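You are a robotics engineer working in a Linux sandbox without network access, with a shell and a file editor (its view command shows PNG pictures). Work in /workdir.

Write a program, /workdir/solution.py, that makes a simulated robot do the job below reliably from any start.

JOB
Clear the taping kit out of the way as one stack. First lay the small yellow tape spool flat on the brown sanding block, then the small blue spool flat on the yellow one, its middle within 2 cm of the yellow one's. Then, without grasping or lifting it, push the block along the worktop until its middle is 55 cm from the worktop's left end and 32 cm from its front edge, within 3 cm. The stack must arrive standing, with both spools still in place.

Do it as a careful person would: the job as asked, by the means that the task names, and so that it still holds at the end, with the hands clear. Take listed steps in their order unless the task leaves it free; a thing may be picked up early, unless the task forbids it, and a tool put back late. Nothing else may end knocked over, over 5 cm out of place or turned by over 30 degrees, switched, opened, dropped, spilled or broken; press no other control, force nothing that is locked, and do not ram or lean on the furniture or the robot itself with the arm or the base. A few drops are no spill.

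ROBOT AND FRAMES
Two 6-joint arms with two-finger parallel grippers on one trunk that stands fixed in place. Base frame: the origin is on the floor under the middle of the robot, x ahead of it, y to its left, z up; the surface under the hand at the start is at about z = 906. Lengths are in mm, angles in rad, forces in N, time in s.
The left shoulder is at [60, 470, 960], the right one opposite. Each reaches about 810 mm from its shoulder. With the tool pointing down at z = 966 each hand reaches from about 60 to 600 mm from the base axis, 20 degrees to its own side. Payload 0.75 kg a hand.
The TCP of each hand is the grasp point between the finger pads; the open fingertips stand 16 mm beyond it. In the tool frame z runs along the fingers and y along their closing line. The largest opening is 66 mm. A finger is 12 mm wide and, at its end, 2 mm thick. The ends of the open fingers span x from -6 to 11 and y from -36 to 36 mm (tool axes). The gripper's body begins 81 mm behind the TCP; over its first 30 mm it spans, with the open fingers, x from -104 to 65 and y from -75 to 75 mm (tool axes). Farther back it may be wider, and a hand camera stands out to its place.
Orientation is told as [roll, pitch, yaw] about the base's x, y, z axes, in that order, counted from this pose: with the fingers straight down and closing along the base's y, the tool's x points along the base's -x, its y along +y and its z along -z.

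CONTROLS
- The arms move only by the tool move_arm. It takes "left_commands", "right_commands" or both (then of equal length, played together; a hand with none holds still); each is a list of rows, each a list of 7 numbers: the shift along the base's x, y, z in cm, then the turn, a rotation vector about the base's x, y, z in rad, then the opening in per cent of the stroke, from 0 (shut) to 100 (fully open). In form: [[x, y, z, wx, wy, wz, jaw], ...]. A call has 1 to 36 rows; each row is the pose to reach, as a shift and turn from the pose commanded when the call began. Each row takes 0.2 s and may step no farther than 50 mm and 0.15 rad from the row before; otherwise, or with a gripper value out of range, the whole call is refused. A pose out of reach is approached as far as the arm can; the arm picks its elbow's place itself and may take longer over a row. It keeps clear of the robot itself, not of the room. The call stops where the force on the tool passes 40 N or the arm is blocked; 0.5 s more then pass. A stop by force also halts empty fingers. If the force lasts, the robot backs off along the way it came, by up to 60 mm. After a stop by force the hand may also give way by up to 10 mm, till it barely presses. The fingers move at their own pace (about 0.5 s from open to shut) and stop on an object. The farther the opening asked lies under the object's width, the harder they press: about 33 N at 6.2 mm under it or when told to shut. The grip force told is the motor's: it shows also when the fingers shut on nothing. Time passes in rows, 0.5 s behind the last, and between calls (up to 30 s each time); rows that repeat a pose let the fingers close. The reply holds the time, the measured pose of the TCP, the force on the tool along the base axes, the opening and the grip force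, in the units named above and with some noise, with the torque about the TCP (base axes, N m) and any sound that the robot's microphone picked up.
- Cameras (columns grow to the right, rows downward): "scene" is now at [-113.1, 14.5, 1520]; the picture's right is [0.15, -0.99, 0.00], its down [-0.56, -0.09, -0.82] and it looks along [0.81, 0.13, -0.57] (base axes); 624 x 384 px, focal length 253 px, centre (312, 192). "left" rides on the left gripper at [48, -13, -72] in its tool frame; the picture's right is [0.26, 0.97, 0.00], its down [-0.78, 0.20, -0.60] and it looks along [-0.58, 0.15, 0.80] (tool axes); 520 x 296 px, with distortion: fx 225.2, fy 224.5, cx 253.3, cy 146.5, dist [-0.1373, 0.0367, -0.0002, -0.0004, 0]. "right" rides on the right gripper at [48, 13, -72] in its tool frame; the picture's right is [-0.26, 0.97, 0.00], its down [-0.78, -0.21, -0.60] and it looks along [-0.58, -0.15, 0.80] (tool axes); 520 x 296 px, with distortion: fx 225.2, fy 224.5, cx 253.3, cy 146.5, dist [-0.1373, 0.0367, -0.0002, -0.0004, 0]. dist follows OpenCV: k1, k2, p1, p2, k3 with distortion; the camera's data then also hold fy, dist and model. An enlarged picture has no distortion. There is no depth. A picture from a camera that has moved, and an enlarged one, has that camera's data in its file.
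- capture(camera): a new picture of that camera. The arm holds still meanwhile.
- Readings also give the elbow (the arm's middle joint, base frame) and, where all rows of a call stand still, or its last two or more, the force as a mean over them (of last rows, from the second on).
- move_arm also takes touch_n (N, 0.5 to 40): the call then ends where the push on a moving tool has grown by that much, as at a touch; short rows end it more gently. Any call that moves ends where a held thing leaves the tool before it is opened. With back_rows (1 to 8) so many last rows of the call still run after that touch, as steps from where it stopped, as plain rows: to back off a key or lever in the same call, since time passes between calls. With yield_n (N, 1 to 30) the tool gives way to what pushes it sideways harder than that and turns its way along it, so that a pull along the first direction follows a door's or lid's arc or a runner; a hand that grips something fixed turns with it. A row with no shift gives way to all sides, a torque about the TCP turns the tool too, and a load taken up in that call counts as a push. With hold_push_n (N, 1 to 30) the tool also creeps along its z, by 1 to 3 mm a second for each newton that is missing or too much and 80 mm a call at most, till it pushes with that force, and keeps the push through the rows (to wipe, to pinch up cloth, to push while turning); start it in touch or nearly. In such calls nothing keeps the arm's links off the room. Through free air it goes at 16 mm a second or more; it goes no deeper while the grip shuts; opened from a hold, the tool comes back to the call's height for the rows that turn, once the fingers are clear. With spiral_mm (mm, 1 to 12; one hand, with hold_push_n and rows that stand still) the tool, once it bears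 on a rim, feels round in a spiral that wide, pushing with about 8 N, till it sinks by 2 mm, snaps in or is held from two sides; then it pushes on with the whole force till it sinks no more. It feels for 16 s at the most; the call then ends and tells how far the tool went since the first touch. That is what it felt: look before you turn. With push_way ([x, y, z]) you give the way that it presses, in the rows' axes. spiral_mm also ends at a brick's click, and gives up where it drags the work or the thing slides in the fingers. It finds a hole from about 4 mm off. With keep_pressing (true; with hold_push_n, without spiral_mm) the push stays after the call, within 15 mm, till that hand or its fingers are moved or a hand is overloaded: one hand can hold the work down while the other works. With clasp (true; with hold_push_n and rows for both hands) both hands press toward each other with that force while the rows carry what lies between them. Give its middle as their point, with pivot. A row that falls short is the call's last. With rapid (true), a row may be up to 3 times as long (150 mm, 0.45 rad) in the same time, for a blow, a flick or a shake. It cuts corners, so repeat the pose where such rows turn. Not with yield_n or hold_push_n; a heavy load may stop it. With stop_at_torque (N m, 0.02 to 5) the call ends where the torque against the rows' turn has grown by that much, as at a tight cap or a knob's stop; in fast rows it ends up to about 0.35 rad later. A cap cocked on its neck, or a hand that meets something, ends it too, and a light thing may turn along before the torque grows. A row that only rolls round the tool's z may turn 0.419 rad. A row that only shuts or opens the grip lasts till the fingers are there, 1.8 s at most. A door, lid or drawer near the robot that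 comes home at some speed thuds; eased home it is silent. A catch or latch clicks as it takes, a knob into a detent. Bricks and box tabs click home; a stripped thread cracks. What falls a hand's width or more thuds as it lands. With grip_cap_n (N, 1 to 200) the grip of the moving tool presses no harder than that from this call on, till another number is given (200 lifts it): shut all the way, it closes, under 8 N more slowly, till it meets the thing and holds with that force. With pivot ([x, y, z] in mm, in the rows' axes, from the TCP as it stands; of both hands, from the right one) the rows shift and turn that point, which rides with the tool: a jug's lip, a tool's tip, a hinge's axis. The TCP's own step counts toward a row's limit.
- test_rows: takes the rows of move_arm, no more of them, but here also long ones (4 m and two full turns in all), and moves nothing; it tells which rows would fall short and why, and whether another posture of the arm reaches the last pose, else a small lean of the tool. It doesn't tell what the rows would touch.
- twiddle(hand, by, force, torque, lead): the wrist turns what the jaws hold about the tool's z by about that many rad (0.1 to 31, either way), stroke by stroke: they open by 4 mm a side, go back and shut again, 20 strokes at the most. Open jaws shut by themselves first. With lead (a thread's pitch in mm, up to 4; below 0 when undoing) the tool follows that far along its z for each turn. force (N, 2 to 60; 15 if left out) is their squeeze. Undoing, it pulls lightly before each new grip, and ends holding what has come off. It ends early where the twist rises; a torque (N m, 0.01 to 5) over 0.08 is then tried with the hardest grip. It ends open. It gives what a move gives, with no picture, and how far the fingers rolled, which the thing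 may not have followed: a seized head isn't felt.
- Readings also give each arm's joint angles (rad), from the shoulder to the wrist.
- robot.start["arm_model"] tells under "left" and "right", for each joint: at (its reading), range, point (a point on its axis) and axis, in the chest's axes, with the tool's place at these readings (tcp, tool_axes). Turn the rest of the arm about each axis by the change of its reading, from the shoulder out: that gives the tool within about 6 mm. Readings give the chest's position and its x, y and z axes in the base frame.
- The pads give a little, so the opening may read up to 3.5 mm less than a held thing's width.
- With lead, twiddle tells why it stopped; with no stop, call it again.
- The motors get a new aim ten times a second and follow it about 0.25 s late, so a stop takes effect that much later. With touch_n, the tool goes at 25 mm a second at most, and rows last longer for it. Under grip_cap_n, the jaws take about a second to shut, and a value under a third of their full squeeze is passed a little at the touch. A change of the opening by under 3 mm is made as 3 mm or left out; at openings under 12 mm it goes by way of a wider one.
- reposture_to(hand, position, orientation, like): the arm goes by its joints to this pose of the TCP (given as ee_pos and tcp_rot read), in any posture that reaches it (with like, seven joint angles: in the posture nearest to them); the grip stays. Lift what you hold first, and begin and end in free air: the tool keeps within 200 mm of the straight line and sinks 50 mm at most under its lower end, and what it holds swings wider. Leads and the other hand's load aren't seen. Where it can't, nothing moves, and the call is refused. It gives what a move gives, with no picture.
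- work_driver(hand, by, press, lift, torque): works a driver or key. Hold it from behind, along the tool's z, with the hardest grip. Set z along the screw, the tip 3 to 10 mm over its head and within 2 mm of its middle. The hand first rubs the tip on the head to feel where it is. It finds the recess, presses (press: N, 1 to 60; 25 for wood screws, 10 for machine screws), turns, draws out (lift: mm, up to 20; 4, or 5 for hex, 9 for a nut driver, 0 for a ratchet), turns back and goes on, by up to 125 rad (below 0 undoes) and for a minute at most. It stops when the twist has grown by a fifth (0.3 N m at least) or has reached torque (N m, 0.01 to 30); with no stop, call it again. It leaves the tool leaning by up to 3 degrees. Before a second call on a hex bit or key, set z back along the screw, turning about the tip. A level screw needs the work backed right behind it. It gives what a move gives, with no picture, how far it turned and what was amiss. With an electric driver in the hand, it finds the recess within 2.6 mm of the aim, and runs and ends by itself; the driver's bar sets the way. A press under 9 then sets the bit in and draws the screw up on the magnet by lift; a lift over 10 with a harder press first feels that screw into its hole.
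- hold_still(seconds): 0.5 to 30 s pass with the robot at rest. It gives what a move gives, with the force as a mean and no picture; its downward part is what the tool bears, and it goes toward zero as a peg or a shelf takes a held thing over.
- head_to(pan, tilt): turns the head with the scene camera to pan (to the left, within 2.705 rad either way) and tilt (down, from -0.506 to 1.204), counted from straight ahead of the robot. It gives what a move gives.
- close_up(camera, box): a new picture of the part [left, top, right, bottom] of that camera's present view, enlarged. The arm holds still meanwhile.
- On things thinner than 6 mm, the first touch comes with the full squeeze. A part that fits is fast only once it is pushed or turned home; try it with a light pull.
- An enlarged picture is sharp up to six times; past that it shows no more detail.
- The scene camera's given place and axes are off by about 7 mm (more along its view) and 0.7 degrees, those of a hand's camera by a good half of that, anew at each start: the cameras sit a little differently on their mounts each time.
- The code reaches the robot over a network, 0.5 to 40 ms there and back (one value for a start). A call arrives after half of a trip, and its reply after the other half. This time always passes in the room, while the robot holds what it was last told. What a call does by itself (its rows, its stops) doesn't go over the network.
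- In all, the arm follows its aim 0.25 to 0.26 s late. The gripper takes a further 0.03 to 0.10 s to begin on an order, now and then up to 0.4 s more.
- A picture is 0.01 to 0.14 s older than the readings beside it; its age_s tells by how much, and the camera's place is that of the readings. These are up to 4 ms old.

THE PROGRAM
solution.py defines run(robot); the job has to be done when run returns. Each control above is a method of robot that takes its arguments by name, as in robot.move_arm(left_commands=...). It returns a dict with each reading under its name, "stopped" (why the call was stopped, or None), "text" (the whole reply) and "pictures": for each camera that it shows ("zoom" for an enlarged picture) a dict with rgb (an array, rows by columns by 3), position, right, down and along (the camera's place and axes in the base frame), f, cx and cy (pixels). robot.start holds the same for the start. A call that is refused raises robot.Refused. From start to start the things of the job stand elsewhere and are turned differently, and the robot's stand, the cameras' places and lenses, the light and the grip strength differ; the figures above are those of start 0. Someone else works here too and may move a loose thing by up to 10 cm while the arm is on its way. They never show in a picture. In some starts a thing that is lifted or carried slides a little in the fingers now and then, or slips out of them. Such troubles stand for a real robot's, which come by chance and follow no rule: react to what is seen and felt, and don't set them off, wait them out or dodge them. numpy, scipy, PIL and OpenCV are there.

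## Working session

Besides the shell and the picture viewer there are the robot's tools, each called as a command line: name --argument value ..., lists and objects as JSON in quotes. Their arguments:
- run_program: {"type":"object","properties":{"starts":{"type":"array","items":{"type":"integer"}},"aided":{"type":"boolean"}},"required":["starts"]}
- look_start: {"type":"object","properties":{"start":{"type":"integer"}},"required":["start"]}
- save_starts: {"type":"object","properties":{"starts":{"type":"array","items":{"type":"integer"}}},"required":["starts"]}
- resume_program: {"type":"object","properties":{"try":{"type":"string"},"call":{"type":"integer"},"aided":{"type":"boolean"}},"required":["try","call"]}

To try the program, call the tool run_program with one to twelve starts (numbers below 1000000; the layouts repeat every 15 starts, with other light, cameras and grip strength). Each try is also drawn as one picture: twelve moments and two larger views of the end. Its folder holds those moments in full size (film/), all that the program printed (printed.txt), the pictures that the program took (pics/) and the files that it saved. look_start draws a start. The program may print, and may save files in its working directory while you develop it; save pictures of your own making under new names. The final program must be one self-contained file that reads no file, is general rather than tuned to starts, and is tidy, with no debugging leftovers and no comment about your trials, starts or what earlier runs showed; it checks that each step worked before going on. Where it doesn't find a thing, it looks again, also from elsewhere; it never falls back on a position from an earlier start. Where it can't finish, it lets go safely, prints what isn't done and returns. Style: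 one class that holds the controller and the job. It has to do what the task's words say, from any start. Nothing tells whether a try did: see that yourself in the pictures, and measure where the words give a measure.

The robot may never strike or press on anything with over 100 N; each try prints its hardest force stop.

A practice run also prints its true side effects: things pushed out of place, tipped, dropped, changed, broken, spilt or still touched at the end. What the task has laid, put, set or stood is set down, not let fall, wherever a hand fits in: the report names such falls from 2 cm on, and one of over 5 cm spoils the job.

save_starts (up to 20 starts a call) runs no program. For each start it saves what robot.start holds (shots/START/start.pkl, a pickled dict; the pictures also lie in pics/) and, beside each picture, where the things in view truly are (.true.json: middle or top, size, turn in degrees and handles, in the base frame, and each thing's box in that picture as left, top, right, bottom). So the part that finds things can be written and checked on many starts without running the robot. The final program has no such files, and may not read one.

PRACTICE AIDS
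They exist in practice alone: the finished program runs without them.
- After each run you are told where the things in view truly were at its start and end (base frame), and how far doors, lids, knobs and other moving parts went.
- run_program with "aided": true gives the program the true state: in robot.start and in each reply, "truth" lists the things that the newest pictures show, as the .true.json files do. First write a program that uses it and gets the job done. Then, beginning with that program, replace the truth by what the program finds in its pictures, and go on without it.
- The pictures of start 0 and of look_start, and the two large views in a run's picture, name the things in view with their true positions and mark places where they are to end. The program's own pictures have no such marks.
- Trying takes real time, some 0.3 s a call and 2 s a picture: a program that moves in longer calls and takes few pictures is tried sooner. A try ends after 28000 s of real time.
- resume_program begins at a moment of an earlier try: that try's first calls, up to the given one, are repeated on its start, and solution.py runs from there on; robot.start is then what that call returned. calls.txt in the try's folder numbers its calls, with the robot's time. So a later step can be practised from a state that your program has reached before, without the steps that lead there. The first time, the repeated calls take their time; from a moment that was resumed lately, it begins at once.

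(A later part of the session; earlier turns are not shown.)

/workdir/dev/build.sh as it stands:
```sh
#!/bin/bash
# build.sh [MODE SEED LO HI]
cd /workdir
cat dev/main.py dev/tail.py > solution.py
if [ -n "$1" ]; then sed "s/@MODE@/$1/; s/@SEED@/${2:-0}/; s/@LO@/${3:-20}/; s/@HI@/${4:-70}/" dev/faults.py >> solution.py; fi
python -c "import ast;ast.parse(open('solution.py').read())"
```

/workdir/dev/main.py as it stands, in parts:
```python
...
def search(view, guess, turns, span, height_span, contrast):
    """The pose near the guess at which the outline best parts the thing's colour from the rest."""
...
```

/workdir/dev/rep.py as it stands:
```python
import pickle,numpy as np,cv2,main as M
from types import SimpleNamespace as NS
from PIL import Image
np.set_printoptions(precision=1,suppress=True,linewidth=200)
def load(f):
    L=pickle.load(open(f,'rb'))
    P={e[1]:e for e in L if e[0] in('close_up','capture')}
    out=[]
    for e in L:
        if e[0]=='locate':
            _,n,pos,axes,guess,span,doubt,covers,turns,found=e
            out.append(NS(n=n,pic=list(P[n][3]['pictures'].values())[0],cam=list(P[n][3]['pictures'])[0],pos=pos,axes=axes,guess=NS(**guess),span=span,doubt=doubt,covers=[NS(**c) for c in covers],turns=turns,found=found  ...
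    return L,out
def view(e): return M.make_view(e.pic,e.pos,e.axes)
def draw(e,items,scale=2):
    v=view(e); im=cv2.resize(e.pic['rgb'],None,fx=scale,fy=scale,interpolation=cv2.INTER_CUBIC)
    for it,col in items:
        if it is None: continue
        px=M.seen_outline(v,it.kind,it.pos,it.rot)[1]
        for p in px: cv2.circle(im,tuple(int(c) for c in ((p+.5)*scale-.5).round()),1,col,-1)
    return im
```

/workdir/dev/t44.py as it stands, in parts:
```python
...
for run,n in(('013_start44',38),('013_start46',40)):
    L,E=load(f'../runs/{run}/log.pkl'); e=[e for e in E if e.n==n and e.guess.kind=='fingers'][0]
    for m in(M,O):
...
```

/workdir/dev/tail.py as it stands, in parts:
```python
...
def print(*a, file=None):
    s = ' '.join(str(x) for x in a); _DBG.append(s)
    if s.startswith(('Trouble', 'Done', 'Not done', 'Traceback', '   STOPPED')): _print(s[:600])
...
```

run_program --starts '[60,61,62,63,64,65,66]' --aided true

```text
start 60: the program ran to its end; ended at 317 s after 222 calls; force stops 0; side effects: none; picture: runs/019_start60/film.png
truly, at the start (base frame, mm): thread seal tape spool middle [371.0, -124.0, 913.0], turned -45.0 degrees; sanding block middle [450.0, 150.0, 921.0], turned -90.0 degrees; thread seal tape spool middle [533.0, 278.0, 913.0], turned 135.0 degrees; microfibre cloth middle [488.0, -261.0, 922.0], its own corners [[532.0, -189.0, 909.0], [570.0, -284.0, 913.0], [506.0, -381.0, 922.0], [478.0, -215.0, 931.0]], 43% lying open
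truly, at the end (base frame, mm): thread seal tape spool middle [595.0, 166.0, 943.0], turned -7.0 degrees; sanding block middle [598.0, 164.0, 921.0], turned -81.0 degrees; thread seal tape spool middle [595.0, 165.0, 958.0], turned 124.0 degrees; microfibre cloth middle [488.0, -261.0, 922.0], its own corners [[532.0, -189.0, 909.0], [570.0, -284.0, 913.0], [506.0, -381.0, 922.0], [478.0, -215.0, 931.0]], 43% lying open
truly, parts that move: inner left unit top drawer slides from 0 (shut) to 420 (open) mm: 0 at the start, 0 to 0 on the way, 0 at the end; inner left unit second drawer slides from 0 (shut) to 420 (open) mm: 0 at the start, 0 to 0 on the way, 0 at the end; far left unit top drawer slides from 0 (shut) to 420 (open) mm: 0 at the start, 0 to 0 on the way, 0 at the end; far left unit second drawer slides from 0 (shut) to 420 (open) mm: 0 at the start, 0 to 0 on the way, 0 at the end
Trouble INJECTED drop yellow 86
Trouble: the yellow spool is not in the fingers.
Trouble: the hand does not see the yellow spool where it was.
Trouble: the hand does not see the yellow spool where it was.
Done: the stack stands 545 mm from the left end and 319 mm from the front.

start 61: the program ran to its end; ended at 227 s after 167 calls; force stops 0; side effects: none; picture: runs/019_start61/film.png
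truly, at the start (base frame, mm): thread seal tape spool middle [305.0, -216.0, 913.0], turned 35.0 degrees; sanding block middle [400.0, -100.0, 921.0], turned -90.0 degrees; thread seal tape spool middle [402.0, 110.0, 913.0], turned -60.0 degrees; microfibre cloth middle [438.0, -511.0, 922.0], its own corners [[482.0, -439.0, 909.0], [520.0, -534.0, 913.0], [456.0, -631.0, 922.0], [428.0, -465.0, 931.0]], 43% lying open; far left unit top drawer middle [466.0, 141.0, 759.0], slid to 0.0 (shut 0.0, open 420.0); inner left unit top drawer middle [457.0, -535.0, 759.0], slid to 0.0 (shut 0.0, open 420.0)
truly, at the end (base frame, mm): thread seal tape spool middle [547.0, -98.0, 943.0], turned 92.0 degrees; sanding block middle [549.0, -98.0, 921.0], turned -89.0 degrees; thread seal tape spool middle [551.0, -96.0, 958.0], turned -92.0 degrees; microfibre cloth middle [438.0, -511.0, 922.0], its own corners [[482.0, -439.0, 909.0], [520.0, -534.0, 913.0], [456.0, -631.0, 922.0], [428.0, -465.0, 931.0]], 43% lying open; inner left unit top drawer middle [457.0, -535.0, 759.0], slid to 0.0 (shut 0.0, open 420.0)
truly, parts that move: far left unit top drawer slides from 0 (shut) to 420 (open) mm: 0 at the start, 0 to 0 on the way, 0 at the end; inner left unit top drawer slides from 0 (shut) to 420 (open) mm: 0 at the start, 0 to 0 on the way, 0 at the end; far left unit second drawer slides from 0 (shut) to 420 (open) mm: 0 at the start, 0 to 0 on the way, 0 at the end
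Trouble INJECTED drop yellow 53
Trouble: the yellow spool is not in the fingers.
Done: the stack stands 553 mm from the left end and 321 mm from the front.

start 62: the program ran to its end; ended at 228 s after 167 calls; force stops 0; side effects: none; picture: runs/019_start62/film.png
truly, at the start (base frame, mm): thread seal tape spool middle [383.0, 19.0, 913.0], turned -144.0 degrees; sanding block middle [450.0, 150.0, 921.0], turned -90.0 degrees; thread seal tape spool middle [406.0, 365.0, 913.0], turned -14.0 degrees; microfibre cloth middle [488.0, -261.0, 922.0], its own corners [[532.0, -189.0, 909.0], [570.0, -284.0, 913.0], [506.0, -381.0, 922.0], [478.0, -215.0, 931.0]], 43% lying open
truly, at the end (base frame, mm): thread seal tape spool middle [597.0, 164.0, 943.0], turned -77.0 degrees; sanding block middle [599.0, 162.0, 921.0], turned -81.0 degrees; thread seal tape spool middle [599.0, 165.0, 958.0], turned -28.0 degrees; microfibre cloth middle [488.0, -261.0, 922.0], its own corners [[532.0, -189.0, 909.0], [570.0, -284.0, 913.0], [506.0, -381.0, 922.0], [478.0, -215.0, 931.0]], 43% lying open
truly, parts that move: inner left unit top drawer slides from 0 (shut) to 420 (open) mm: 0 at the start, 0 to 0 on the way, 0 at the end; far left unit top drawer slides from 0 (shut) to 420 (open) mm: 0 at the start, 0 to 0 on the way, 0 at the end; far left unit second drawer slides from 0 (shut) to 420 (open) mm: 0 at the start, 0 to 0 on the way, 0 at the end
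Trouble INJECTED drop yellow 86
Trouble: the yellow spool is not in the fingers.
Trouble: the fingers missed the yellow spool.
Done: the stack stands 544 mm from the left end and 321 mm from the front.

start 63: the program ran to its end; ended at 181 s after 130 calls; force stops 0; side effects: none; picture: runs/019_start63/film.png
truly, at the start (base frame, mm): thread seal tape spool middle [334.0, 7.0, 913.0], turned -92.0 degrees; sanding block middle [450.0, 100.0, 921.0], turned -90.0 degrees; thread seal tape spool middle [477.0, 246.0, 913.0], turned 138.0 degrees; microfibre cloth middle [488.0, -311.0, 922.0], its own corners [[532.0, -239.0, 909.0], [570.0, -334.0, 913.0], [506.0, -431.0, 922.0], [478.0, -265.0, 931.0]], 43% lying open; far left unit top drawer middle [516.0, 341.0, 759.0], slid to 0.0 (shut 0.0, open 420.0)
truly, at the end (base frame, mm): thread seal tape spool middle [600.0, 113.0, 943.0], turned -106.0 degrees; sanding block middle [601.0, 111.0, 921.0], turned -86.0 degrees; thread seal tape spool middle [600.0, 114.0, 958.0], turned 127.0 degrees; microfibre cloth middle [488.0, -311.0, 922.0], its own corners [[532.0, -239.0, 909.0], [570.0, -334.0, 913.0], [506.0, -431.0, 922.0], [478.0, -265.0, 931.0]], 43% lying open
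truly, parts that move: far left unit top drawer slides from 0 (shut) to 420 (open) mm: 0 at the start, 0 to 0 on the way, 0 at the end; inner left unit top drawer slides from 0 (shut) to 420 (open) mm: 0 at the start, 0 to 0 on the way, 0 at the end; far left unit second drawer slides from 0 (shut) to 420 (open) mm: 0 at the start, 0 to 0 on the way, 0 at the end
Trouble INJECTED drop yellow 88
Trouble: the yellow spool is not in the fingers.
Done: the stack stands 545 mm from the left end and 323 mm from the front.

start 64: the program ran to its end; ended at 182 s after 132 calls; force stops 0; side effects: none; picture: runs/019_start64/film.png
truly, at the start (base frame, mm): thread seal tape spool middle [466.0, 16.0, 913.0], turned -140.0 degrees; sanding block middle [500.0, 150.0, 921.0], turned -90.0 degrees; thread seal tape spool middle [477.0, 332.0, 913.0], turned -114.0 degrees; microfibre cloth middle [538.0, -261.0, 922.0], its own corners [[582.0, -189.0, 909.0], [620.0, -284.0, 913.0], [556.0, -381.0, 922.0], [528.0, -215.0, 931.0]], 43% lying open
truly, at the end (base frame, mm): thread seal tape spool middle [649.0, 156.0, 943.0], turned 148.0 degrees; sanding block middle [651.0, 155.0, 921.0], turned -90.0 degrees; thread seal tape spool middle [650.0, 157.0, 958.0], turned -137.0 degrees; microfibre cloth middle [538.0, -261.0, 922.0], its own corners [[582.0, -189.0, 909.0], [620.0, -284.0, 913.0], [556.0, -381.0, 922.0], [528.0, -215.0, 931.0]], 43% lying open
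truly, parts that move: far left unit top drawer slides from 0 (shut) to 420 (open) mm: 0 at the start, 0 to 0 on the way, 0 at the end; inner left unit top drawer slides from 0 (shut) to 420 (open) mm: 0 at the start, 0 to 0 on the way, 0 at the end; far left unit second drawer slides from 0 (shut) to 420 (open) mm: 0 at the start, 0 to 0 on the way, 0 at the end
Trouble INJECTED drop yellow 65
Trouble: the yellow spool is not in the fingers.
Done: the stack stands 551 mm from the left end and 323 mm from the front.

start 65: the program ran to its end; ended at 269 s after 188 calls; force stops 0; side effects: none; picture: runs/019_start65/film.png
truly, at the start (base frame, mm): thread seal tape spool middle [351.0, -162.0, 913.0], turned -1.0 degrees; sanding block middle [400.0, 100.0, 921.0], turned -90.0 degrees; thread seal tape spool middle [362.0, 288.0, 913.0], turned 120.0 degrees; microfibre cloth middle [438.0, -311.0, 922.0], its own corners [[482.0, -239.0, 909.0], [520.0, -334.0, 913.0], [456.0, -431.0, 922.0], [428.0, -265.0, 931.0]], 43% lying open; far left unit top drawer middle [466.0, 341.0, 759.0], slid to 0.0 (shut 0.0, open 420.0)
truly, at the end (base frame, mm): thread seal tape spool middle [549.0, 110.0, 943.0], turned 91.0 degrees; sanding block middle [549.0, 109.0, 921.0], turned -89.0 degrees; thread seal tape spool middle [551.0, 110.0, 958.0], turned 101.0 degrees; microfibre cloth middle [438.0, -311.0, 922.0], its own corners [[482.0, -239.0, 909.0], [520.0, -334.0, 913.0], [456.0, -431.0, 922.0], [428.0, -265.0, 931.0]], 43% lying open
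truly, parts that move: far left unit top drawer slides from 0 (shut) to 420 (open) mm: 0 at the start, 0 to 0 on the way, 0 at the end; inner left unit top drawer slides from 0 (shut) to 420 (open) mm: 0 at the start, 0 to 0 on the way, 0 at the end; inner left unit second drawer slides from 0 (shut) to 420 (open) mm: 0 at the start, 0 to 0 on the way, 0 at the end; far left unit second drawer slides from 0 (shut) to 420 (open) mm: 0 at the start, 0 to 0 on the way, 0 at the end
Trouble INJECTED drop yellow 59
Trouble: the yellow spool is not in the fingers.
Done: the stack stands 548 mm from the left end and 321 mm from the front.

start 66: the program ran to its end; ended at 180 s after 140 calls; force stops 0; side effects: none; picture: runs/019_start66/film.png
truly, at the start (base frame, mm): thread seal tape spool middle [495.0, 53.0, 913.0], turned -103.0 degrees; sanding block middle [450.0, 200.0, 921.0], turned -90.0 degrees; thread seal tape spool middle [367.0, 346.0, 913.0], turned -140.0 degrees; far left unit top drawer middle [516.0, 441.0, 759.0], slid to 0.0 (shut 0.0, open 420.0); microfibre cloth middle [488.0, -211.0, 922.0], its own corners [[532.0, -139.0, 909.0], [570.0, -234.0, 913.0], [506.0, -331.0, 922.0], [478.0, -165.0, 931.0]], 43% lying open
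truly, at the end (base frame, mm): 
truly, parts that move: far left unit top drawer slides from 0 (shut) to 420 (open) mm: 0 at the start, 0 to 0 on the way, 0 at the end; inner left unit top drawer slides from 0 (shut) to 420 (open) mm: 0 at the start, 0 to 0 on the way, 0 at the end; far left unit second drawer slides from 0 (shut) to 420 (open) mm: 0 at the start, 0 to 0 on the way, 0 at the end
Trouble INJECTED drop yellow 49
Trouble: the yellow spool is not in the fingers.
Done: the stack stands 549 mm from the left end and 323 mm from the front.
```

View /workdir/runs/019_start66/film.png

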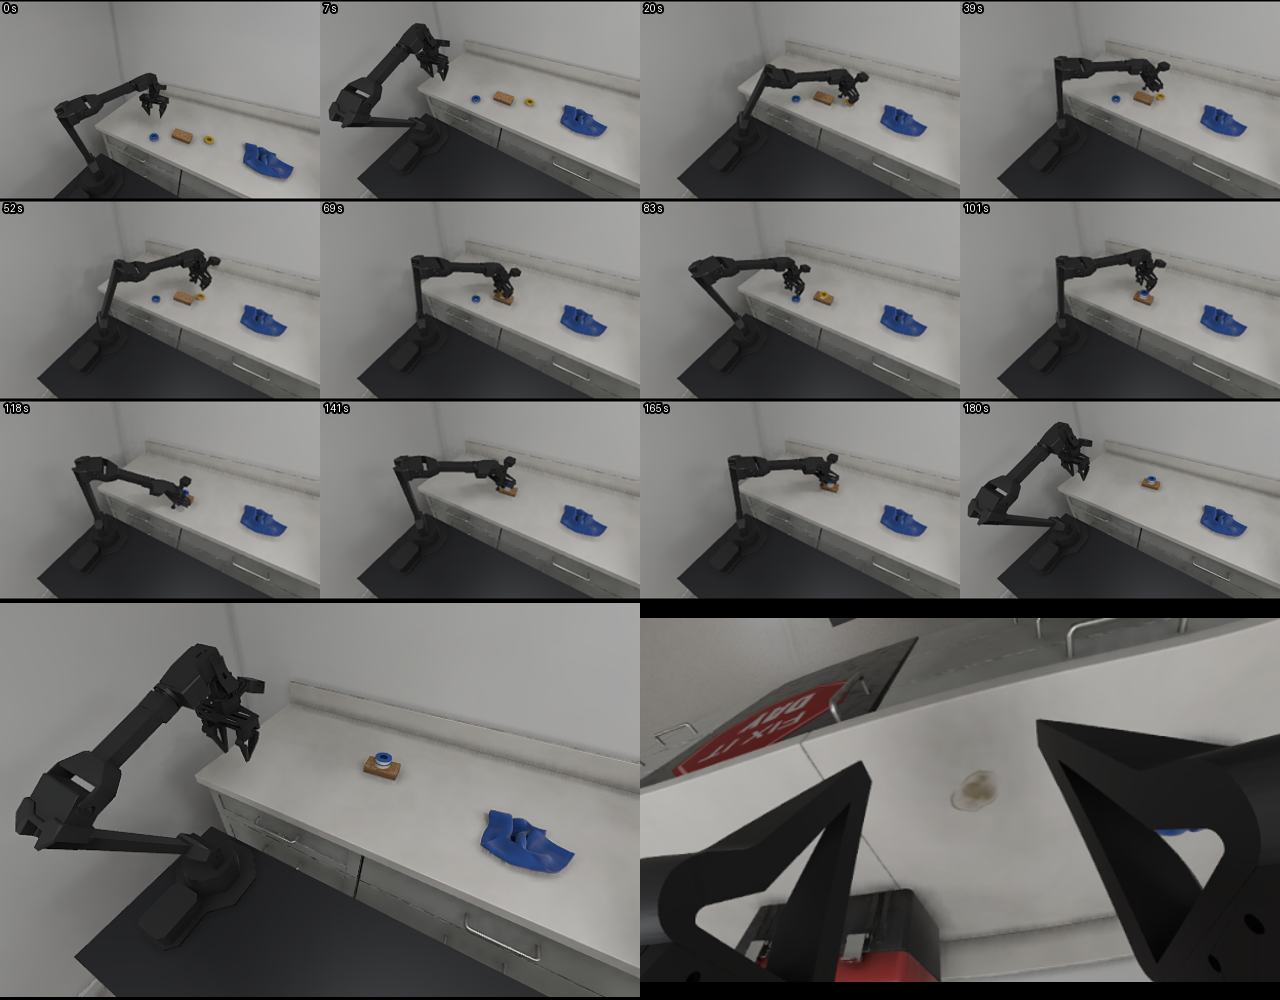

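```bash
cd /workdir/dev && for s in 60 62; do echo == $s; awk '/INJECTED/{f=1} f' ../runs/019_start$s/debug.txt | grep -v "glide" | grep -E "^>|Trouble|locate yellow|truth|things" | cut -c1-170 | sed "s/'thread', //g; s/'sandin', //" | head -34; done; grep truth ../runs/019_start66/debug.txt | tail -1
```

```text
== 60
Trouble INJECTED drop yellow 86
      truth 52 [([415.0, 72.0, 928.0], 37, ''), ([450.0, 150.0, 921.0], 0, -90.0), ([533.0, 278.0, 913.0], 0, '')]
Trouble: the yellow spool is not in the fingers.
> put_aside call 54 t 72.2 left
> let_go call 55 t 73.0 left
> look call 58 t 81.3
   locate yellow pic61 span 36: None
   locate yellow pic61 span 24: [419.8  70.3 931.1] d [ 0.7 -0.   0.1] tilt [ -4.8 -34.1] yaw 26.8 q 0.94
   things {'blue': [536.9, 281.8, 920.5], 'yellow': [419.8, 70.3, 931.1], 'block': [452.1, 153.2, 936.0]} to go [148.6   8.6]
> shift_spool call 62 t 81.3 yellow block
> take call 62 t 81.3 left yellow yaw -100 pitch 0.30
   locate yellow pic64 span 42: [418.   60.3 938.8] d [  0.5 -10.7   5.1] tilt [ -6.1 -31. ] yaw 28.5 q 0.78
   locate yellow pic66 span 14: [416.   65.2 938.8] d [-2.   4.8 -0.1] tilt [ -5.5 -30.9] yaw 28.5 q 0.81
   locate yellow pic70 span 8: [416.1  67.  939.9] d [0.1 1.8 1.1] tilt [ -5.1 -30.7] yaw 28.5 q 0.69
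   locate yellow pic73 span 6: [415.2  68.9 939.7] d [-0.9  1.9 -0.2] tilt [ -4.9 -30.7] yaw 28.4 q 0.61
   locate yellow pic75 span 6: None
Trouble: the hand does not see the yellow spool where it was.
> look call 77 t 110.2
   locate yellow pic80 span 36: None
   locate yellow pic80 span 24: [419.5  70.3 931.3] d [ 1.1 -0.1  0.3] tilt [ -4.8 -34.1] yaw 19.0 q 0.97
   things {'blue': [536.9, 281.8, 920.5], 'yellow': [419.5, 70.3, 931.3], 'block': [452.1, 153.1, 936.0]} to go [148.6   8.6]
> shift_spool call 81 t 110.2 yellow block
> take call 81 t 110.2 left yellow yaw -100 pitch 0.30
   locate yellow pic83 span 42: [417.1  60.6 939.3] d [-0.6  0.3  0.2] tilt [ -6.1 -31.2] yaw 20.4 q 0.80
   locate yellow pic85 span 14: [415.8  64.7 938.9] d [-1.2  4.1 -0.4] tilt [ -5.5 -30.8] yaw 20.4 q 0.77
   locate yellow pic88 span 8: [415.6  67.1 939.8] d [-0.3  2.3  0.9] tilt [ -5.2 -30.8] yaw 20.4 q 0.74
   locate yellow pic90 span 6: None
Trouble: the hand does not see the yellow spool where it was.
> look call 92 t 135.5
   locate yellow pic95 span 36: None
   locate yellow pic95 span 24: [419.5  70.3 931.4] d [ 1.2 -0.2  0.4] tilt [ -4.7 -34.2] yaw 19.7 q 0.97
   things {'blue': [536.9, 281.8, 920.5], 'yellow': [419.5, 70.3, 931.4], 'block': [452.1, 153.1, 936.0]} to go [148.6   8.6]
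> shift_spool call 96 t 135.5 yellow block
> take call 96 t 135.5 right yellow yaw 74 pitch 0.60
== 62
Trouble INJECTED drop yellow 86
      truth 27 [([414.0, 80.0, 930.0], 43, ''), ([450.0, 151.0, 921.0], 0, -90.0), ([406.0, 365.0, 913.0], 0, '')]
Trouble: the yellow spool is not in the fingers.
> put_aside call 29 t 30.9 left
> let_go call 30 t 31.6 left
> look call 33 t 40.2
   locate yellow pic36 span 36: None
   locate yellow pic36 span 24: [412.6  66.  931.6] d [-0.3 -0.5  0.6] tilt [-11.8 -37.6] yaw 7.9 q 0.97
   things {'blue': [406.7, 357.6, 920.5], 'yellow': [412.6, 66.0, 931.6], 'block': [447.6, 142.0, 936.0]} to go [148.4   3.5]
> shift_spool call 37 t 40.2 yellow block
> take call 37 t 40.2 right yellow yaw 74 pitch 0.60
   locate yellow pic39 span 42: [415.3  81.5 930.9] d [ 2.8 15.5 -0.7] tilt [-12.8 -38.2] yaw 7.6 q 1.00
   locate yellow pic41 span 14: [411.6  81.8 931.8] d [-3.7  0.3  0.9] tilt [-13. -38.] yaw 7.7 q 1.00
   locate yellow pic43 span 8: [410.   82.4 932.5] d [-1.6  0.6  0.7] tilt [-13.4 -37.5] yaw 8.0 q 1.00
   locate yellow pic48 span 8: [410.2  82.3 932.4] d [ 0.2 -0.1 -0. ] tilt [-13.7 -37.3] yaw 8.2 q 1.00
   locate yellow pic50 span 8: [409.9  82.5 932.7] d [-0.3  0.2  0.3] tilt [-13.9 -37. ] yaw 8.4 q 1.00
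   locate yellow pic52 span 6: [408.2  82.6 932.5] d [-1.7  0.1 -0.2] tilt [-14.2 -36.7] yaw 8.6 q 1.00
      truth 53 [([411.0, 60.0, 913.0], 0, ''), ([450.0, 151.0, 921.0], 0, -90.0), ([406.0, 365.0, 913.0], 0, '')]
Trouble: the fingers missed the yellow spool.
> put_aside call 53 t 65.8 right
> let_go call 54 t 66.5 right
> look call 58 t 77.9
   locate yellow pic61 span 36: [410.2  50.9 918.2] d [ 13.   -0.2 -12.8] tilt [ 0.7 -0.1] yaw 15.4 q 1.00
   things {'blue': [406.7, 357.7, 920.5], 'yellow': [408.1, 50.8, 920.5], 'block': [447.6, 142.0, 936.0]} to go [148.4   3.5]
> take call 62 t 77.9 left yellow yaw -102 pitch 0.30
   locate yellow pic64 span 42: [414.7  53.3 921.6] d [ 5.3 -1.6 -1.2] tilt [-2.1 -0.2] yaw 15.4 q 0.88
   locate yellow pic66 span 14: [411.   54.  922.4] d [-0.4  1.   0.5] tilt [-0.1  0.2] yaw 15.4 q 0.91
   locate yellow pic68 span 8: [410.8  54.3 922.4] d [-0.1  0.2  0. ] tilt [0.  0.2] yaw 15.4 q 0.92
   locate yellow pic70 span 6: [410.6  54.7 922.6] d [-0.2  0.3  0.2] tilt [-0.1 -0. ] yaw 15.4 q 0.90
      truth 71 [([412.0, 59.0, 914.0], 0, ''), ([450.0, 151.0, 921.0], 0, -90.0), ([406.0, 365.0, 913.0], 0, '')]
      truth 72 [([413.0, 59.0, 936.0], 0, ''), ([450.0, 151.0, 921.0], 0, -90.0), ([406.0, 365.0, 913.0], 0, '')]
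   locate yellow pic73 span 8: [412.7  54.1 945. ] d [0.  0.2 2.2] tilt [-0.5  0.3] yaw 15.2 q 0.99
> lay_on call 73 t 92.4 left block yaw -40 pitch 0.30
      truth 74 [([413.0, 59.0, 955.0], 0, ''), ([450.0, 151.0, 921.0], 0, -90.0), ([406.0, 365.0, 913.0], 0, '')]
      truth 132 [('thread', [598.0, 209.0, 943.0], 180, ''), ('sandin', [601.0, 207.0, 921.0], 0, -86.0), ('thread', [598.0, 209.0, 958.0], 0, '')]
```

```bash
cd /workdir/dev && python - <<'E'
import glob,re,numpy as np
np.set_printoptions(precision=1,suppress=True,linewidth=200)
rows=[]
for f in sorted(glob.glob('../runs/01[0-9]_start*/debug.txt')):
    t=open(f).read()
    m=re.search(r"'block': \[(.*?)\]\} to go \[(.*?)\]",t)
    tr=re.search(r"\('sandin', \[(.*?)\]",t)
    if not m or not tr: continue
    g=np.array(m[2].split(),float); inj=re.search(r'INJECTED goal \[(.*?)\]',t)
    if inj: g-=np.array(inj[1].split(),float)[:2]
    y=float(re.search(r'yaw (\S+)\n',t[t.index('   goal'):])[1])
    b=np.array(tr[1].split(','),float)
    rows.append((*g,y,*b[:2],int(re.search(r'start(\d+)',f)[1])))
R=np.array(rows); R=R[np.abs(R[:,0]-150)<20]; R=R[np.unique(R[:,5],return_index=True)[1]]
R[:,1]-=150*np.radians(R[:,2])
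print(len(R),'mean',R[:,:3].mean(0),'std',R[:,:3].std(0),'min',R[:,:2].min(0),'max',R[:,:2].max(0))
for by in np.unique(R[:,4]): m=R[:,4]==by; print(by,m.sum(),R[m,:2].mean(0),R[m,:2].std(0))
E
cat t_survey.py | head -40; ls ../shots | wc -l; python -c "
import json;d=json.load(open('../start0/pics/000_scene.true.json'));print(json.dumps(d)[:900])" 2>/dev/null || ls ../start0/pics
```

```text
57 mean [148.7   6.5  -0.1] std [0.4 0.9 0.4] min [147.9   4.4] max [149.8   9.3]
-200.0 3 [149.1   7. ] [0.5 0.4]
-100.0 7 [149.1   6.8] [0.2 1. ]
100.0 15 [148.9   6.4] [0.4 1. ]
150.0 28 [148.6   6.5] [0.3 0.8]
200.0 4 [148.4   6.1] [0.3 0.7]
import pickle,glob,sys,time
import numpy as np, main as M
np.set_printoptions(precision=1,suppress=True,linewidth=200)
class Fake:
    def __init__(s,start,cap,zoom): s.start=start; s.cap=cap; s.z=zoom
    def capture(s,camera): return s.cap
    def close_up(s,camera,box): return s.z
    def head_to(s,**k): return s.start
for f in sorted(glob.glob('../runs/005_*/log.pkl')):
    L=pickle.load(open(f,'rb')); cap=[e for e in L if e[0]=='cap'][0][1]; z=[e for e in L if e[0]=='zoom'][0][1]
    J=M.TapingKitJob(Fake(L[0][1],cap,z)); J.park=lambda p=0:None; t=time.time()
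    J.survey(); v=J.head_view(cap['pictures']['scene']); b=J.settle(v,J.find(v,'block',()))
    tr=np.array([t for t in cap['truth'] if 'block' in t['name']][0]['centre'])
    print(f,'block err',b.pos-tr,'edges',J.from_edges(b.pos),'turn',np.degrees(M.turn_vector(J.head_turn)),round(time.time()-t,1))
20
000_left.json
000_left.png
000_right.json
000_right.png
000_scene.json
000_scene.png
```

```bash
cd /workdir/dev && ./build.sh dropB 0 15 80
```

```text
(no output)
```

run_program --starts '[67,68,69,70,71,72,73,74]' --aided true

```text
start 67: the program ran to its end; ended at 776 s after 1031 calls; force stops 0; side effects: seal tape doesn't lie flat; picture: runs/020_start67/film.png
truly, at the start (base frame, mm): thread seal tape spool middle [299.0, -142.0, 913.0], turned 27.0 degrees; sanding block middle [400.0, -100.0, 921.0], turned -90.0 degrees; thread seal tape spool middle [297.0, 102.0, 913.0], turned 126.0 degrees; microfibre cloth middle [438.0, -511.0, 922.0], its own corners [[482.0, -439.0, 909.0], [520.0, -534.0, 913.0], [456.0, -631.0, 922.0], [428.0, -465.0, 931.0]], 43% lying open; far left unit top drawer middle [466.0, 141.0, 759.0], slid to 0.0 (shut 0.0, open 420.0)
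truly, at the end (base frame, mm): thread seal tape spool middle [398.0, -100.0, 943.0], turned 20.0 degrees; sanding block middle [400.0, -100.0, 921.0], turned -90.0 degrees; thread seal tape spool middle [359.0, -16.0, 933.0], turned 46.0 degrees; microfibre cloth middle [438.0, -511.0, 922.0], its own corners [[482.0, -439.0, 909.0], [520.0, -534.0, 913.0], [456.0, -631.0, 922.0], [428.0, -465.0, 931.0]], 43% lying open; inner left unit top drawer middle [457.0, -535.0, 759.0], slid to 0.0 (shut 0.0, open 420.0)
truly, parts that move: far left unit top drawer slides from 0 (shut) to 420 (open) mm: 0 at the start, 0 to 0 on the way, 0 at the end; inner left unit top drawer slides from 0 (shut) to 420 (open) mm: 0 at the start, 0 to 0 on the way, 0 at the end; far left unit second drawer slides from 0 (shut) to 420 (open) mm: 0 at the start, 0 to 0 on the way, 0 at the end
Trouble INJECTED drop blue 42
Trouble: the blue spool is not in the fingers.
Trouble: not to be seen: blue spool.
Trouble: not to be seen: blue spool.
Trouble: not to be seen: blue spool.
Trouble: not to be seen: blue spool.
Trouble: not to be seen: blue spool.
Trouble: not to be seen: blue spool.
Trouble: not to be seen: blue spool.
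Trouble: not to be seen: blue spool.
Trouble: not to be seen: blue spool.
Trouble: not to be seen: blue spool.
Trouble: not to be seen: blue spool.
Trouble: not to be seen: blue spool.
Trouble: not to be seen: blue spool.
Trouble: not to be seen: blue spool.
Trouble: not to be seen: blue spool.
Trouble: not to be seen: blue spool.
Trouble: not to be seen: blue spool.
Trouble: not to be seen: blue spool.
Not done: the blue spool is not on the yellow one, and the block is not pushed.

start 68: the program ran to its end; ended at 233 s after 162 calls; force stops 0; side effects: none; picture: runs/020_start68/film.png
truly, at the start (base frame, mm): thread seal tape spool middle [470.0, -180.0, 913.0], turned -63.0 degrees; sanding block middle [450.0, 100.0, 921.0], turned -90.0 degrees; thread seal tape spool middle [377.0, 379.0, 913.0], turned -70.0 degrees; microfibre cloth middle [488.0, -311.0, 922.0], its own corners [[532.0, -239.0, 909.0], [570.0, -334.0, 913.0], [506.0, -431.0, 922.0], [478.0, -265.0, 931.0]], 43% lying open; far left unit top drawer middle [516.0, 341.0, 759.0], slid to 0.0 (shut 0.0, open 420.0)
truly, at the end (base frame, mm): thread seal tape spool middle [596.0, 112.0, 943.0], turned -66.0 degrees; sanding block middle [601.0, 112.0, 921.0], turned -85.0 degrees; thread seal tape spool middle [596.0, 112.0, 958.0], turned 95.0 degrees; microfibre cloth middle [488.0, -311.0, 922.0], its own corners [[532.0, -239.0, 909.0], [570.0, -334.0, 913.0], [506.0, -431.0, 922.0], [478.0, -265.0, 931.0]], 43% lying open
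truly, parts that move: far left unit top drawer slides from 0 (shut) to 420 (open) mm: 0 at the start, 0 to 0 on the way, 0 at the end; inner left unit top drawer slides from 0 (shut) to 420 (open) mm: 0 at the start, 0 to 0 on the way, 0 at the end; inner left unit second drawer slides from 0 (shut) to 420 (open) mm: 0 at the start, 0 to 0 on the way, 0 at the end; far left unit second drawer slides from 0 (shut) to 420 (open) mm: 0 at the start, 0 to 0 on the way, 0 at the end
Trouble INJECTED drop blue 73
Trouble: the blue spool is not in the fingers.
Done: the stack stands 543 mm from the left end and 321 mm from the front.

start 69: the program ran to its end; ended at 180 s after 137 calls; force stops 0; side effects: none; picture: runs/020_start69/film.png
truly, at the start (base frame, mm): thread seal tape spool middle [289.0, -435.0, 913.0], turned 37.0 degrees; sanding block middle [400.0, -200.0, 921.0], turned -90.0 degrees; thread seal tape spool middle [434.0, -29.0, 913.0], turned 78.0 degrees; microfibre cloth middle [438.0, -611.0, 922.0], its own corners [[482.0, -539.0, 909.0], [520.0, -634.0, 913.0], [456.0, -731.0, 922.0], [428.0, -565.0, 931.0]], 43% lying open
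truly, at the end (base frame, mm): thread seal tape spool middle [544.0, -196.0, 943.0], turned 61.0 degrees; sanding block middle [544.0, -198.0, 921.0], turned -97.0 degrees; thread seal tape spool middle [545.0, -197.0, 958.0], turned 109.0 degrees; microfibre cloth middle [438.0, -611.0, 922.0], its own corners [[482.0, -539.0, 909.0], [520.0, -634.0, 913.0], [456.0, -731.0, 922.0], [428.0, -565.0, 931.0]], 43% lying open
truly, parts that move: inner left unit top drawer slides from 0 (shut) to 420 (open) mm: 0 at the start, 0 to 0 on the way, 0 at the end; far left unit top drawer slides from 0 (shut) to 420 (open) mm: 0 at the start, 0 to 0 on the way, 0 at the end; far left unit second drawer slides from 0 (shut) to 420 (open) mm: 0 at the start, 0 to 0 on the way, 0 at the end
Trouble INJECTED drop blue 65
Trouble: the blue spool is not in the fingers.
Done: the stack stands 557 mm from the left end and 316 mm from the front.

start 70: the program ran to its end; ended at 222 s after 158 calls; force stops 0; side effects: none; picture: runs/020_start70/film.png
truly, at the start (base frame, mm): thread seal tape spool middle [461.0, -113.0, 913.0], turned -152.0 degrees; sanding block middle [400.0, 100.0, 921.0], turned -90.0 degrees; thread seal tape spool middle [281.0, 158.0, 913.0], turned -149.0 degrees; microfibre cloth middle [438.0, -311.0, 922.0], its own corners [[482.0, -239.0, 909.0], [520.0, -334.0, 913.0], [456.0, -431.0, 922.0], [428.0, -265.0, 931.0]], 43% lying open; far left unit top drawer middle [466.0, 341.0, 759.0], slid to 0.0 (shut 0.0, open 420.0)
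truly, at the end (base frame, mm): thread seal tape spool middle [547.0, 112.0, 943.0], turned -111.0 degrees; sanding block middle [550.0, 109.0, 921.0], turned -84.0 degrees; thread seal tape spool middle [548.0, 114.0, 958.0], turned -43.0 degrees; microfibre cloth middle [438.0, -311.0, 922.0], its own corners [[482.0, -239.0, 909.0], [520.0, -334.0, 913.0], [456.0, -431.0, 922.0], [428.0, -265.0, 931.0]], 43% lying open
truly, parts that move: far left unit top drawer slides from 0 (shut) to 420 (open) mm: 0 at the start, 0 to 0 on the way, 0 at the end; inner left unit top drawer slides from 0 (shut) to 420 (open) mm: 0 at the start, 0 to 0 on the way, 0 at the end; inner left unit second drawer slides from 0 (shut) to 420 (open) mm: 0 at the start, 0 to 0 on the way, 0 at the end; far left unit second drawer slides from 0 (shut) to 420 (open) mm: 0 at the start, 0 to 0 on the way, 0 at the end
Trouble INJECTED drop blue 26
Trouble: the blue spool is not in the fingers.
Done: the stack stands 549 mm from the left end and 321 mm from the front.

start 71: the program ran to its end; ended at 212 s after 150 calls; force stops 0; side effects: none; picture: runs/020_start71/film.png
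truly, at the start (base frame, mm): thread seal tape spool middle [408.0, -74.0, 913.0], turned 16.0 degrees; sanding block middle [500.0, 150.0, 921.0], turned -90.0 degrees; thread seal tape spool middle [401.0, 173.0, 913.0], turned 157.0 degrees; microfibre cloth middle [538.0, -261.0, 922.0], its own corners [[582.0, -189.0, 909.0], [620.0, -284.0, 913.0], [556.0, -381.0, 922.0], [528.0, -215.0, 931.0]], 43% lying open; far left unit top drawer middle [566.0, 391.0, 759.0], slid to 0.0 (shut 0.0, open 420.0)
truly, at the end (base frame, mm): thread seal tape spool middle [645.0, 164.0, 943.0], turned 36.0 degrees; sanding block middle [648.0, 164.0, 921.0], turned -91.0 degrees; thread seal tape spool middle [646.0, 163.0, 958.0], turned -179.0 degrees; microfibre cloth middle [538.0, -261.0, 922.0], its own corners [[582.0, -189.0, 909.0], [620.0, -284.0, 913.0], [556.0, -381.0, 922.0], [528.0, -215.0, 931.0]], 43% lying open
truly, parts that move: far left unit top drawer slides from 0 (shut) to 420 (open) mm: 0 at the start, 0 to 0 on the way, 0 at the end; inner left unit top drawer slides from 0 (shut) to 420 (open) mm: 0 at the start, 0 to 0 on the way, 0 at the end; far left unit second drawer slides from 0 (shut) to 420 (open) mm: 0 at the start, 0 to 0 on the way, 0 at the end
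Trouble INJECTED drop blue 34
Trouble: the blue spool is not in the fingers.
Done: the stack stands 544 mm from the left end and 320 mm from the front.

start 72: the program ran to its end; ended at 222 s after 160 calls; force stops 0; side effects: none; picture: runs/020_start72/film.png
truly, at the start (base frame, mm): thread seal tape spool middle [425.0, -99.0, 913.0], turned -98.0 degrees; sanding block middle [450.0, 150.0, 921.0], turned -90.0 degrees; thread seal tape spool middle [382.0, 338.0, 913.0], turned 154.0 degrees; far left unit top drawer middle [516.0, 391.0, 759.0], slid to 0.0 (shut 0.0, open 420.0); microfibre cloth middle [488.0, -261.0, 922.0], its own corners [[532.0, -189.0, 909.0], [570.0, -284.0, 913.0], [506.0, -381.0, 922.0], [478.0, -215.0, 931.0]], 43% lying open; tool box left catch middle [592.0, -788.0, 1028.0], turned to 0.0 degrees (shut 0.0, open 100.0)
truly, at the end (base frame, mm): thread seal tape spool middle [599.0, 152.0, 943.0], turned -63.0 degrees; sanding block middle [600.0, 151.0, 921.0], turned -84.0 degrees; thread seal tape spool middle [603.0, 152.0, 958.0], turned 179.0 degrees; microfibre cloth middle [488.0, -261.0, 922.0], its own corners [[532.0, -189.0, 909.0], [570.0, -284.0, 913.0], [506.0, -381.0, 922.0], [478.0, -215.0, 931.0]], 43% lying open
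truly, parts that move: far left unit top drawer slides from 0 (shut) to 420 (open) mm: 0 at the start, 0 to 0 on the way, 0 at the end; tool box left catch turns from 0 (shut) to 100 (open) degrees: 0 at the start, 0 to 0 on the way, 0 at the end; inner left unit top drawer slides from 0 (shut) to 420 (open) mm: 0 at the start, 0 to 0 on the way, 0 at the end; inner left unit second drawer slides from 0 (shut) to 420 (open) mm: 0 at the start, 0 to 0 on the way, 0 at the end; far left unit second drawer slides from 0 (shut) to 420 (open) mm: 0 at the start, 0 to 0 on the way, 0 at the end
Trouble INJECTED drop blue 29
Trouble: the blue spool is not in the fingers.
Done: the stack stands 553 mm from the left end and 323 mm from the front.

start 73: the program ran to its end; ended at 219 s after 163 calls; force stops 0; side effects: none; picture: runs/020_start73/film.png
truly, at the start (base frame, mm): thread seal tape spool middle [496.0, -47.0, 913.0], turned -28.0 degrees; sanding block middle [450.0, 150.0, 921.0], turned -90.0 degrees; thread seal tape spool middle [465.0, 420.0, 913.0], turned -24.0 degrees; microfibre cloth middle [488.0, -261.0, 922.0], its own corners [[532.0, -189.0, 909.0], [570.0, -284.0, 913.0], [506.0, -381.0, 922.0], [478.0, -215.0, 931.0]], 43% lying open; tool box lid middle [708.0, -900.0, 1073.0], turned to -0.0 degrees (shut 0.0, open 105.0); tool box middle [710.0, -900.0, 967.0], turned -90.0 degrees
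truly, at the end (base frame, mm): thread seal tape spool middle [599.0, 157.0, 943.0], turned -4.0 degrees; sanding block middle [600.0, 156.0, 921.0], turned -97.0 degrees; thread seal tape spool middle [601.0, 157.0, 958.0], turned -83.0 degrees; microfibre cloth middle [488.0, -261.0, 922.0], its own corners [[532.0, -189.0, 909.0], [570.0, -284.0, 913.0], [506.0, -381.0, 922.0], [478.0, -215.0, 931.0]], 43% lying open
truly, parts that move: tool box lid turns from 0 (shut) to 105 (open) degrees: -0 at the start, -0 to -0 on the way, -0 at the end; inner left unit top drawer slides from 0 (shut) to 420 (open) mm: 0 at the start, 0 to 0 on the way, 0 at the end; inner left unit second drawer slides from 0 (shut) to 420 (open) mm: 0 at the start, 0 to 0 on the way, 0 at the end; far left unit top drawer slides from 0 (shut) to 420 (open) mm: 0 at the start, 0 to 0 on the way, 0 at the end; far left unit second drawer slides from 0 (shut) to 420 (open) mm: 0 at the start, 0 to 0 on the way, 0 at the end
Trouble INJECTED drop blue 40
Trouble: the blue spool is not in the fingers.
Done: the stack stands 548 mm from the left end and 322 mm from the front.

start 74: the program ran to its end; ended at 455 s after 207 calls; force stops 0; side effects: seal tape doesn't lie flat; picture: runs/020_start74/film.png
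truly, at the start (base frame, mm): thread seal tape spool middle [394.0, -106.0, 913.0], turned 142.0 degrees; sanding block middle [400.0, 150.0, 921.0], turned -90.0 degrees; thread seal tape spool middle [397.0, 431.0, 913.0], turned 35.0 degrees; microfibre cloth middle [438.0, -261.0, 922.0], its own corners [[482.0, -189.0, 909.0], [520.0, -284.0, 913.0], [456.0, -381.0, 922.0], [428.0, -215.0, 931.0]], 43% lying open; tool box left catch middle [542.0, -788.0, 1028.0], turned to 0.0 degrees (shut 0.0, open 100.0)
truly, at the end (base frame, mm): thread seal tape spool middle [400.0, 152.0, 943.0], turned 151.0 degrees; sanding block middle [402.0, 149.0, 921.0], turned -90.0 degrees; thread seal tape spool middle [400.0, 222.0, 930.0], turned 10.0 degrees; microfibre cloth middle [438.0, -261.0, 922.0], its own corners [[482.0, -189.0, 909.0], [520.0, -284.0, 913.0], [456.0, -381.0, 922.0], [428.0, -215.0, 931.0]], 43% lying open; far left unit top drawer middle [466.0, 391.0, 759.0], slid to 0.0 (shut 0.0, open 420.0)
truly, parts that move: tool box left catch turns from 0 (shut) to 100 (open) degrees: 0 at the start, 0 to 0 on the way, 0 at the end; far left unit top drawer slides from 0 (shut) to 420 (open) mm: 0 at the start, 0 to 0 on the way, 0 at the end; inner left unit top drawer slides from 0 (shut) to 420 (open) mm: 0 at the start, 0 to 0 on the way, 0 at the end; inner left unit second drawer slides from 0 (shut) to 420 (open) mm: 0 at the start, 0 to 0 on the way, 0 at the end; far left unit second drawer slides from 0 (shut) to 420 (open) mm: 0 at the start, 0 to 0 on the way, 0 at the end
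Trouble INJECTED drop blue 73
Trouble: the blue spool is not in the fingers.
Trouble: the hand does not see the blue spool where it was.
Trouble: the hand does not see the blue spool where it was.
Trouble: the hand does not see the blue spool where it was.
Trouble: the hand does not see the blue spool where it was.
Trouble: the hand does not see the blue spool where it was.
Trouble: the hand does not see the blue spool where it was.
Trouble: the hand does not see the blue spool where it was.
Trouble: the hand does not see the blue spool where it was.
Trouble: the hand does not see the blue spool where it was.
Trouble: the hand does not see the blue spool where it was.
Trouble: the hand does not see the blue spool where it was.
Trouble: the hand does not see the blue spool where it was.
Trouble: the hand does not see the blue spool where it was.
Trouble: the hand does not see the blue spool where it was.
Trouble: the hand does not see the blue spool where it was.
Trouble: the hand does not see the blue spool where it was.
Trouble: the hand does not see the blue spool where it was.
Trouble: the hand does not see the blue spool where it was.
Not done: the blue spool is not on the yellow one, and the block is not pushed.
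```

```bash
cd /workdir/dev && for s in 67 74; do echo == $s; awk '/INJECTED/{f=1} f' ../runs/020_start$s/debug.txt | grep -v "glide" | grep -E "^>|Trouble|locate blue|truth|things" | cut -c1-170 | sed "s/'thread', //g; s/'sandin', //" | head -20; done; grep "^> take" ../runs/020_start74/debug.txt | cut -d' ' -f7- | sort | uniq -c
```

```text
== 67
Trouble INJECTED drop blue 42
      truth 54 [([398.0, -100.0, 943.0], 0, ''), ([400.0, -100.0, 921.0], 0, -90.0), ([357.0, -16.0, 933.0], 92, '')]
      truth 55 [([398.0, -100.0, 943.0], 0, ''), ([400.0, -100.0, 921.0], 0, -90.0), ([359.0, -16.0, 933.0], 90, '')]
Trouble: the blue spool is not in the fingers.
> put_aside call 56 t 69.2 right
> let_go call 57 t 69.9 right
> look call 60 t 78.3
   locate blue pic62 span 36: None
   locate blue pic62 span 24: None
   locate blue pic67 span 36: None
   locate blue pic67 span 24: None
   locate blue pic72 span 36: None
   locate blue pic72 span 24: None
   locate blue pic77 span 36: None
   locate blue pic77 span 24: None
   locate blue pic82 span 36: None
   locate blue pic82 span 24: None
   locate blue pic89 span 36: None
   locate blue pic89 span 24: None
   locate blue pic94 span 36: None
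== 74
Trouble INJECTED drop blue 73
      truth 57 [([400.0, 152.0, 943.0], 0, ''), ([402.0, 149.0, 921.0], 0, -90.0), ([400.0, 222.0, 930.0], 43, '')]
Trouble: the blue spool is not in the fingers.
> put_aside call 59 t 66.5 left
> let_go call 60 t 67.3 left
> look call 63 t 74.2
   locate blue pic65 span 36: None
   locate blue pic65 span 24: [390.8 233.3 936.7] d [-6.7 -2.   5.7] tilt [28.2 48.7] yaw 153.8 q 0.72
   things {'blue': [390.8, 233.3, 936.7], 'yellow': [394.0, 159.0, 950.5], 'block': [394.3, 156.1, 936.0]} to go [146.6   9. ]
> shift_spool call 68 t 74.2 blue yellow
> take call 68 t 74.2 left blue yaw -113 pitch 0.30
   locate blue pic70 span 42: None
Trouble: the hand does not see the blue spool where it was.
> look call 71 t 96.5
   locate blue pic73 span 36: None
   locate blue pic73 span 24: [390.5 233.2 936.9] d [-7.  -2.1  5.9] tilt [28.3 48.6] yaw 153.7 q 0.72
   things {'blue': [390.5, 233.2, 936.9], 'yellow': [394.0, 159.0, 950.5], 'block': [394.3, 156.1, 936.0]} to go [146.6   9. ]
> shift_spool call 76 t 96.5 blue yellow
> take call 76 t 96.5 left blue yaw -122 pitch 0.15
   locate blue pic78 span 42: None
      5 left blue yaw -113 pitch 0.30
      5 left blue yaw -122 pitch 0.15
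      1 left blue yaw -5 pitch 0.15
      5 left blue yaw -87 pitch 0.15
      2 left blue yaw 50 pitch 0.15
      1 left blue yaw 51 pitch 0.52
      1 left yellow yaw -60 pitch 0.60
```

```bash
cd /workdir/dev && python - <<'E'
from rep import *
ims=[]
def add(run,n,crop=None):
    L,E=load(f'../runs/{run}/log.pkl'); e=[e for e in E if e.n==n and e.guess.kind=='blue'][-1]
    im=draw(e,[(e.found,(255,0,0))] if e.found else [(e.guess,(0,255,0))] if e.cam!='zoom' and e.cam!='scene' else [],520/e.pic['rgb'].shape[1])[:296]
    cv2.putText(im,f'{run}:{n}',(5,290),0,.5,(255,255,0),1); ims.append(im); return E
add('020_start67',62); E=add('020_start74',65)
ns=[e.n for e in E if e.guess.kind=='blue' and e.span==42 and e.n>60]
import re
t=open('../runs/020_start74/debug.txt').read(); seen=set()
for m in re.finditer(r'> take call (\d+) t \S+ (.*)',t):
    if int(m[1])>60 and m[2] not in seen and len(ims)<6:
        seen.add(m[2]); add('020_start74',min(n for n in ns if n>int(m[1]))); print(m[2])
Image.fromarray(np.vstack([np.hstack(ims[i:i+3]) for i in (0,3)])).save('a.png')
E
```

```text
left blue yaw -113 pitch 0.30
left blue yaw -122 pitch 0.15
left blue yaw -87 pitch 0.15
left blue yaw 50 pitch 0.15
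```

View /workdir/dev/a.png

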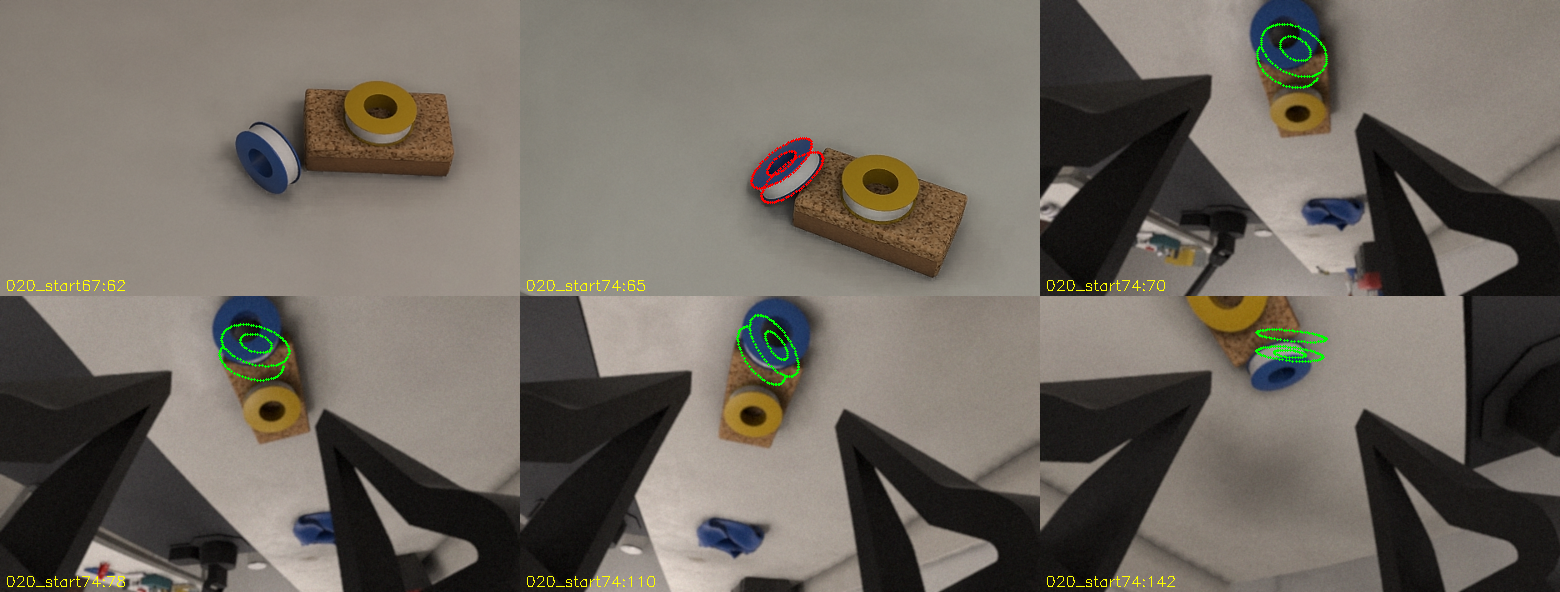

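```bash
cd /workdir/dev && ./build.sh
```

```text
(no output)
```

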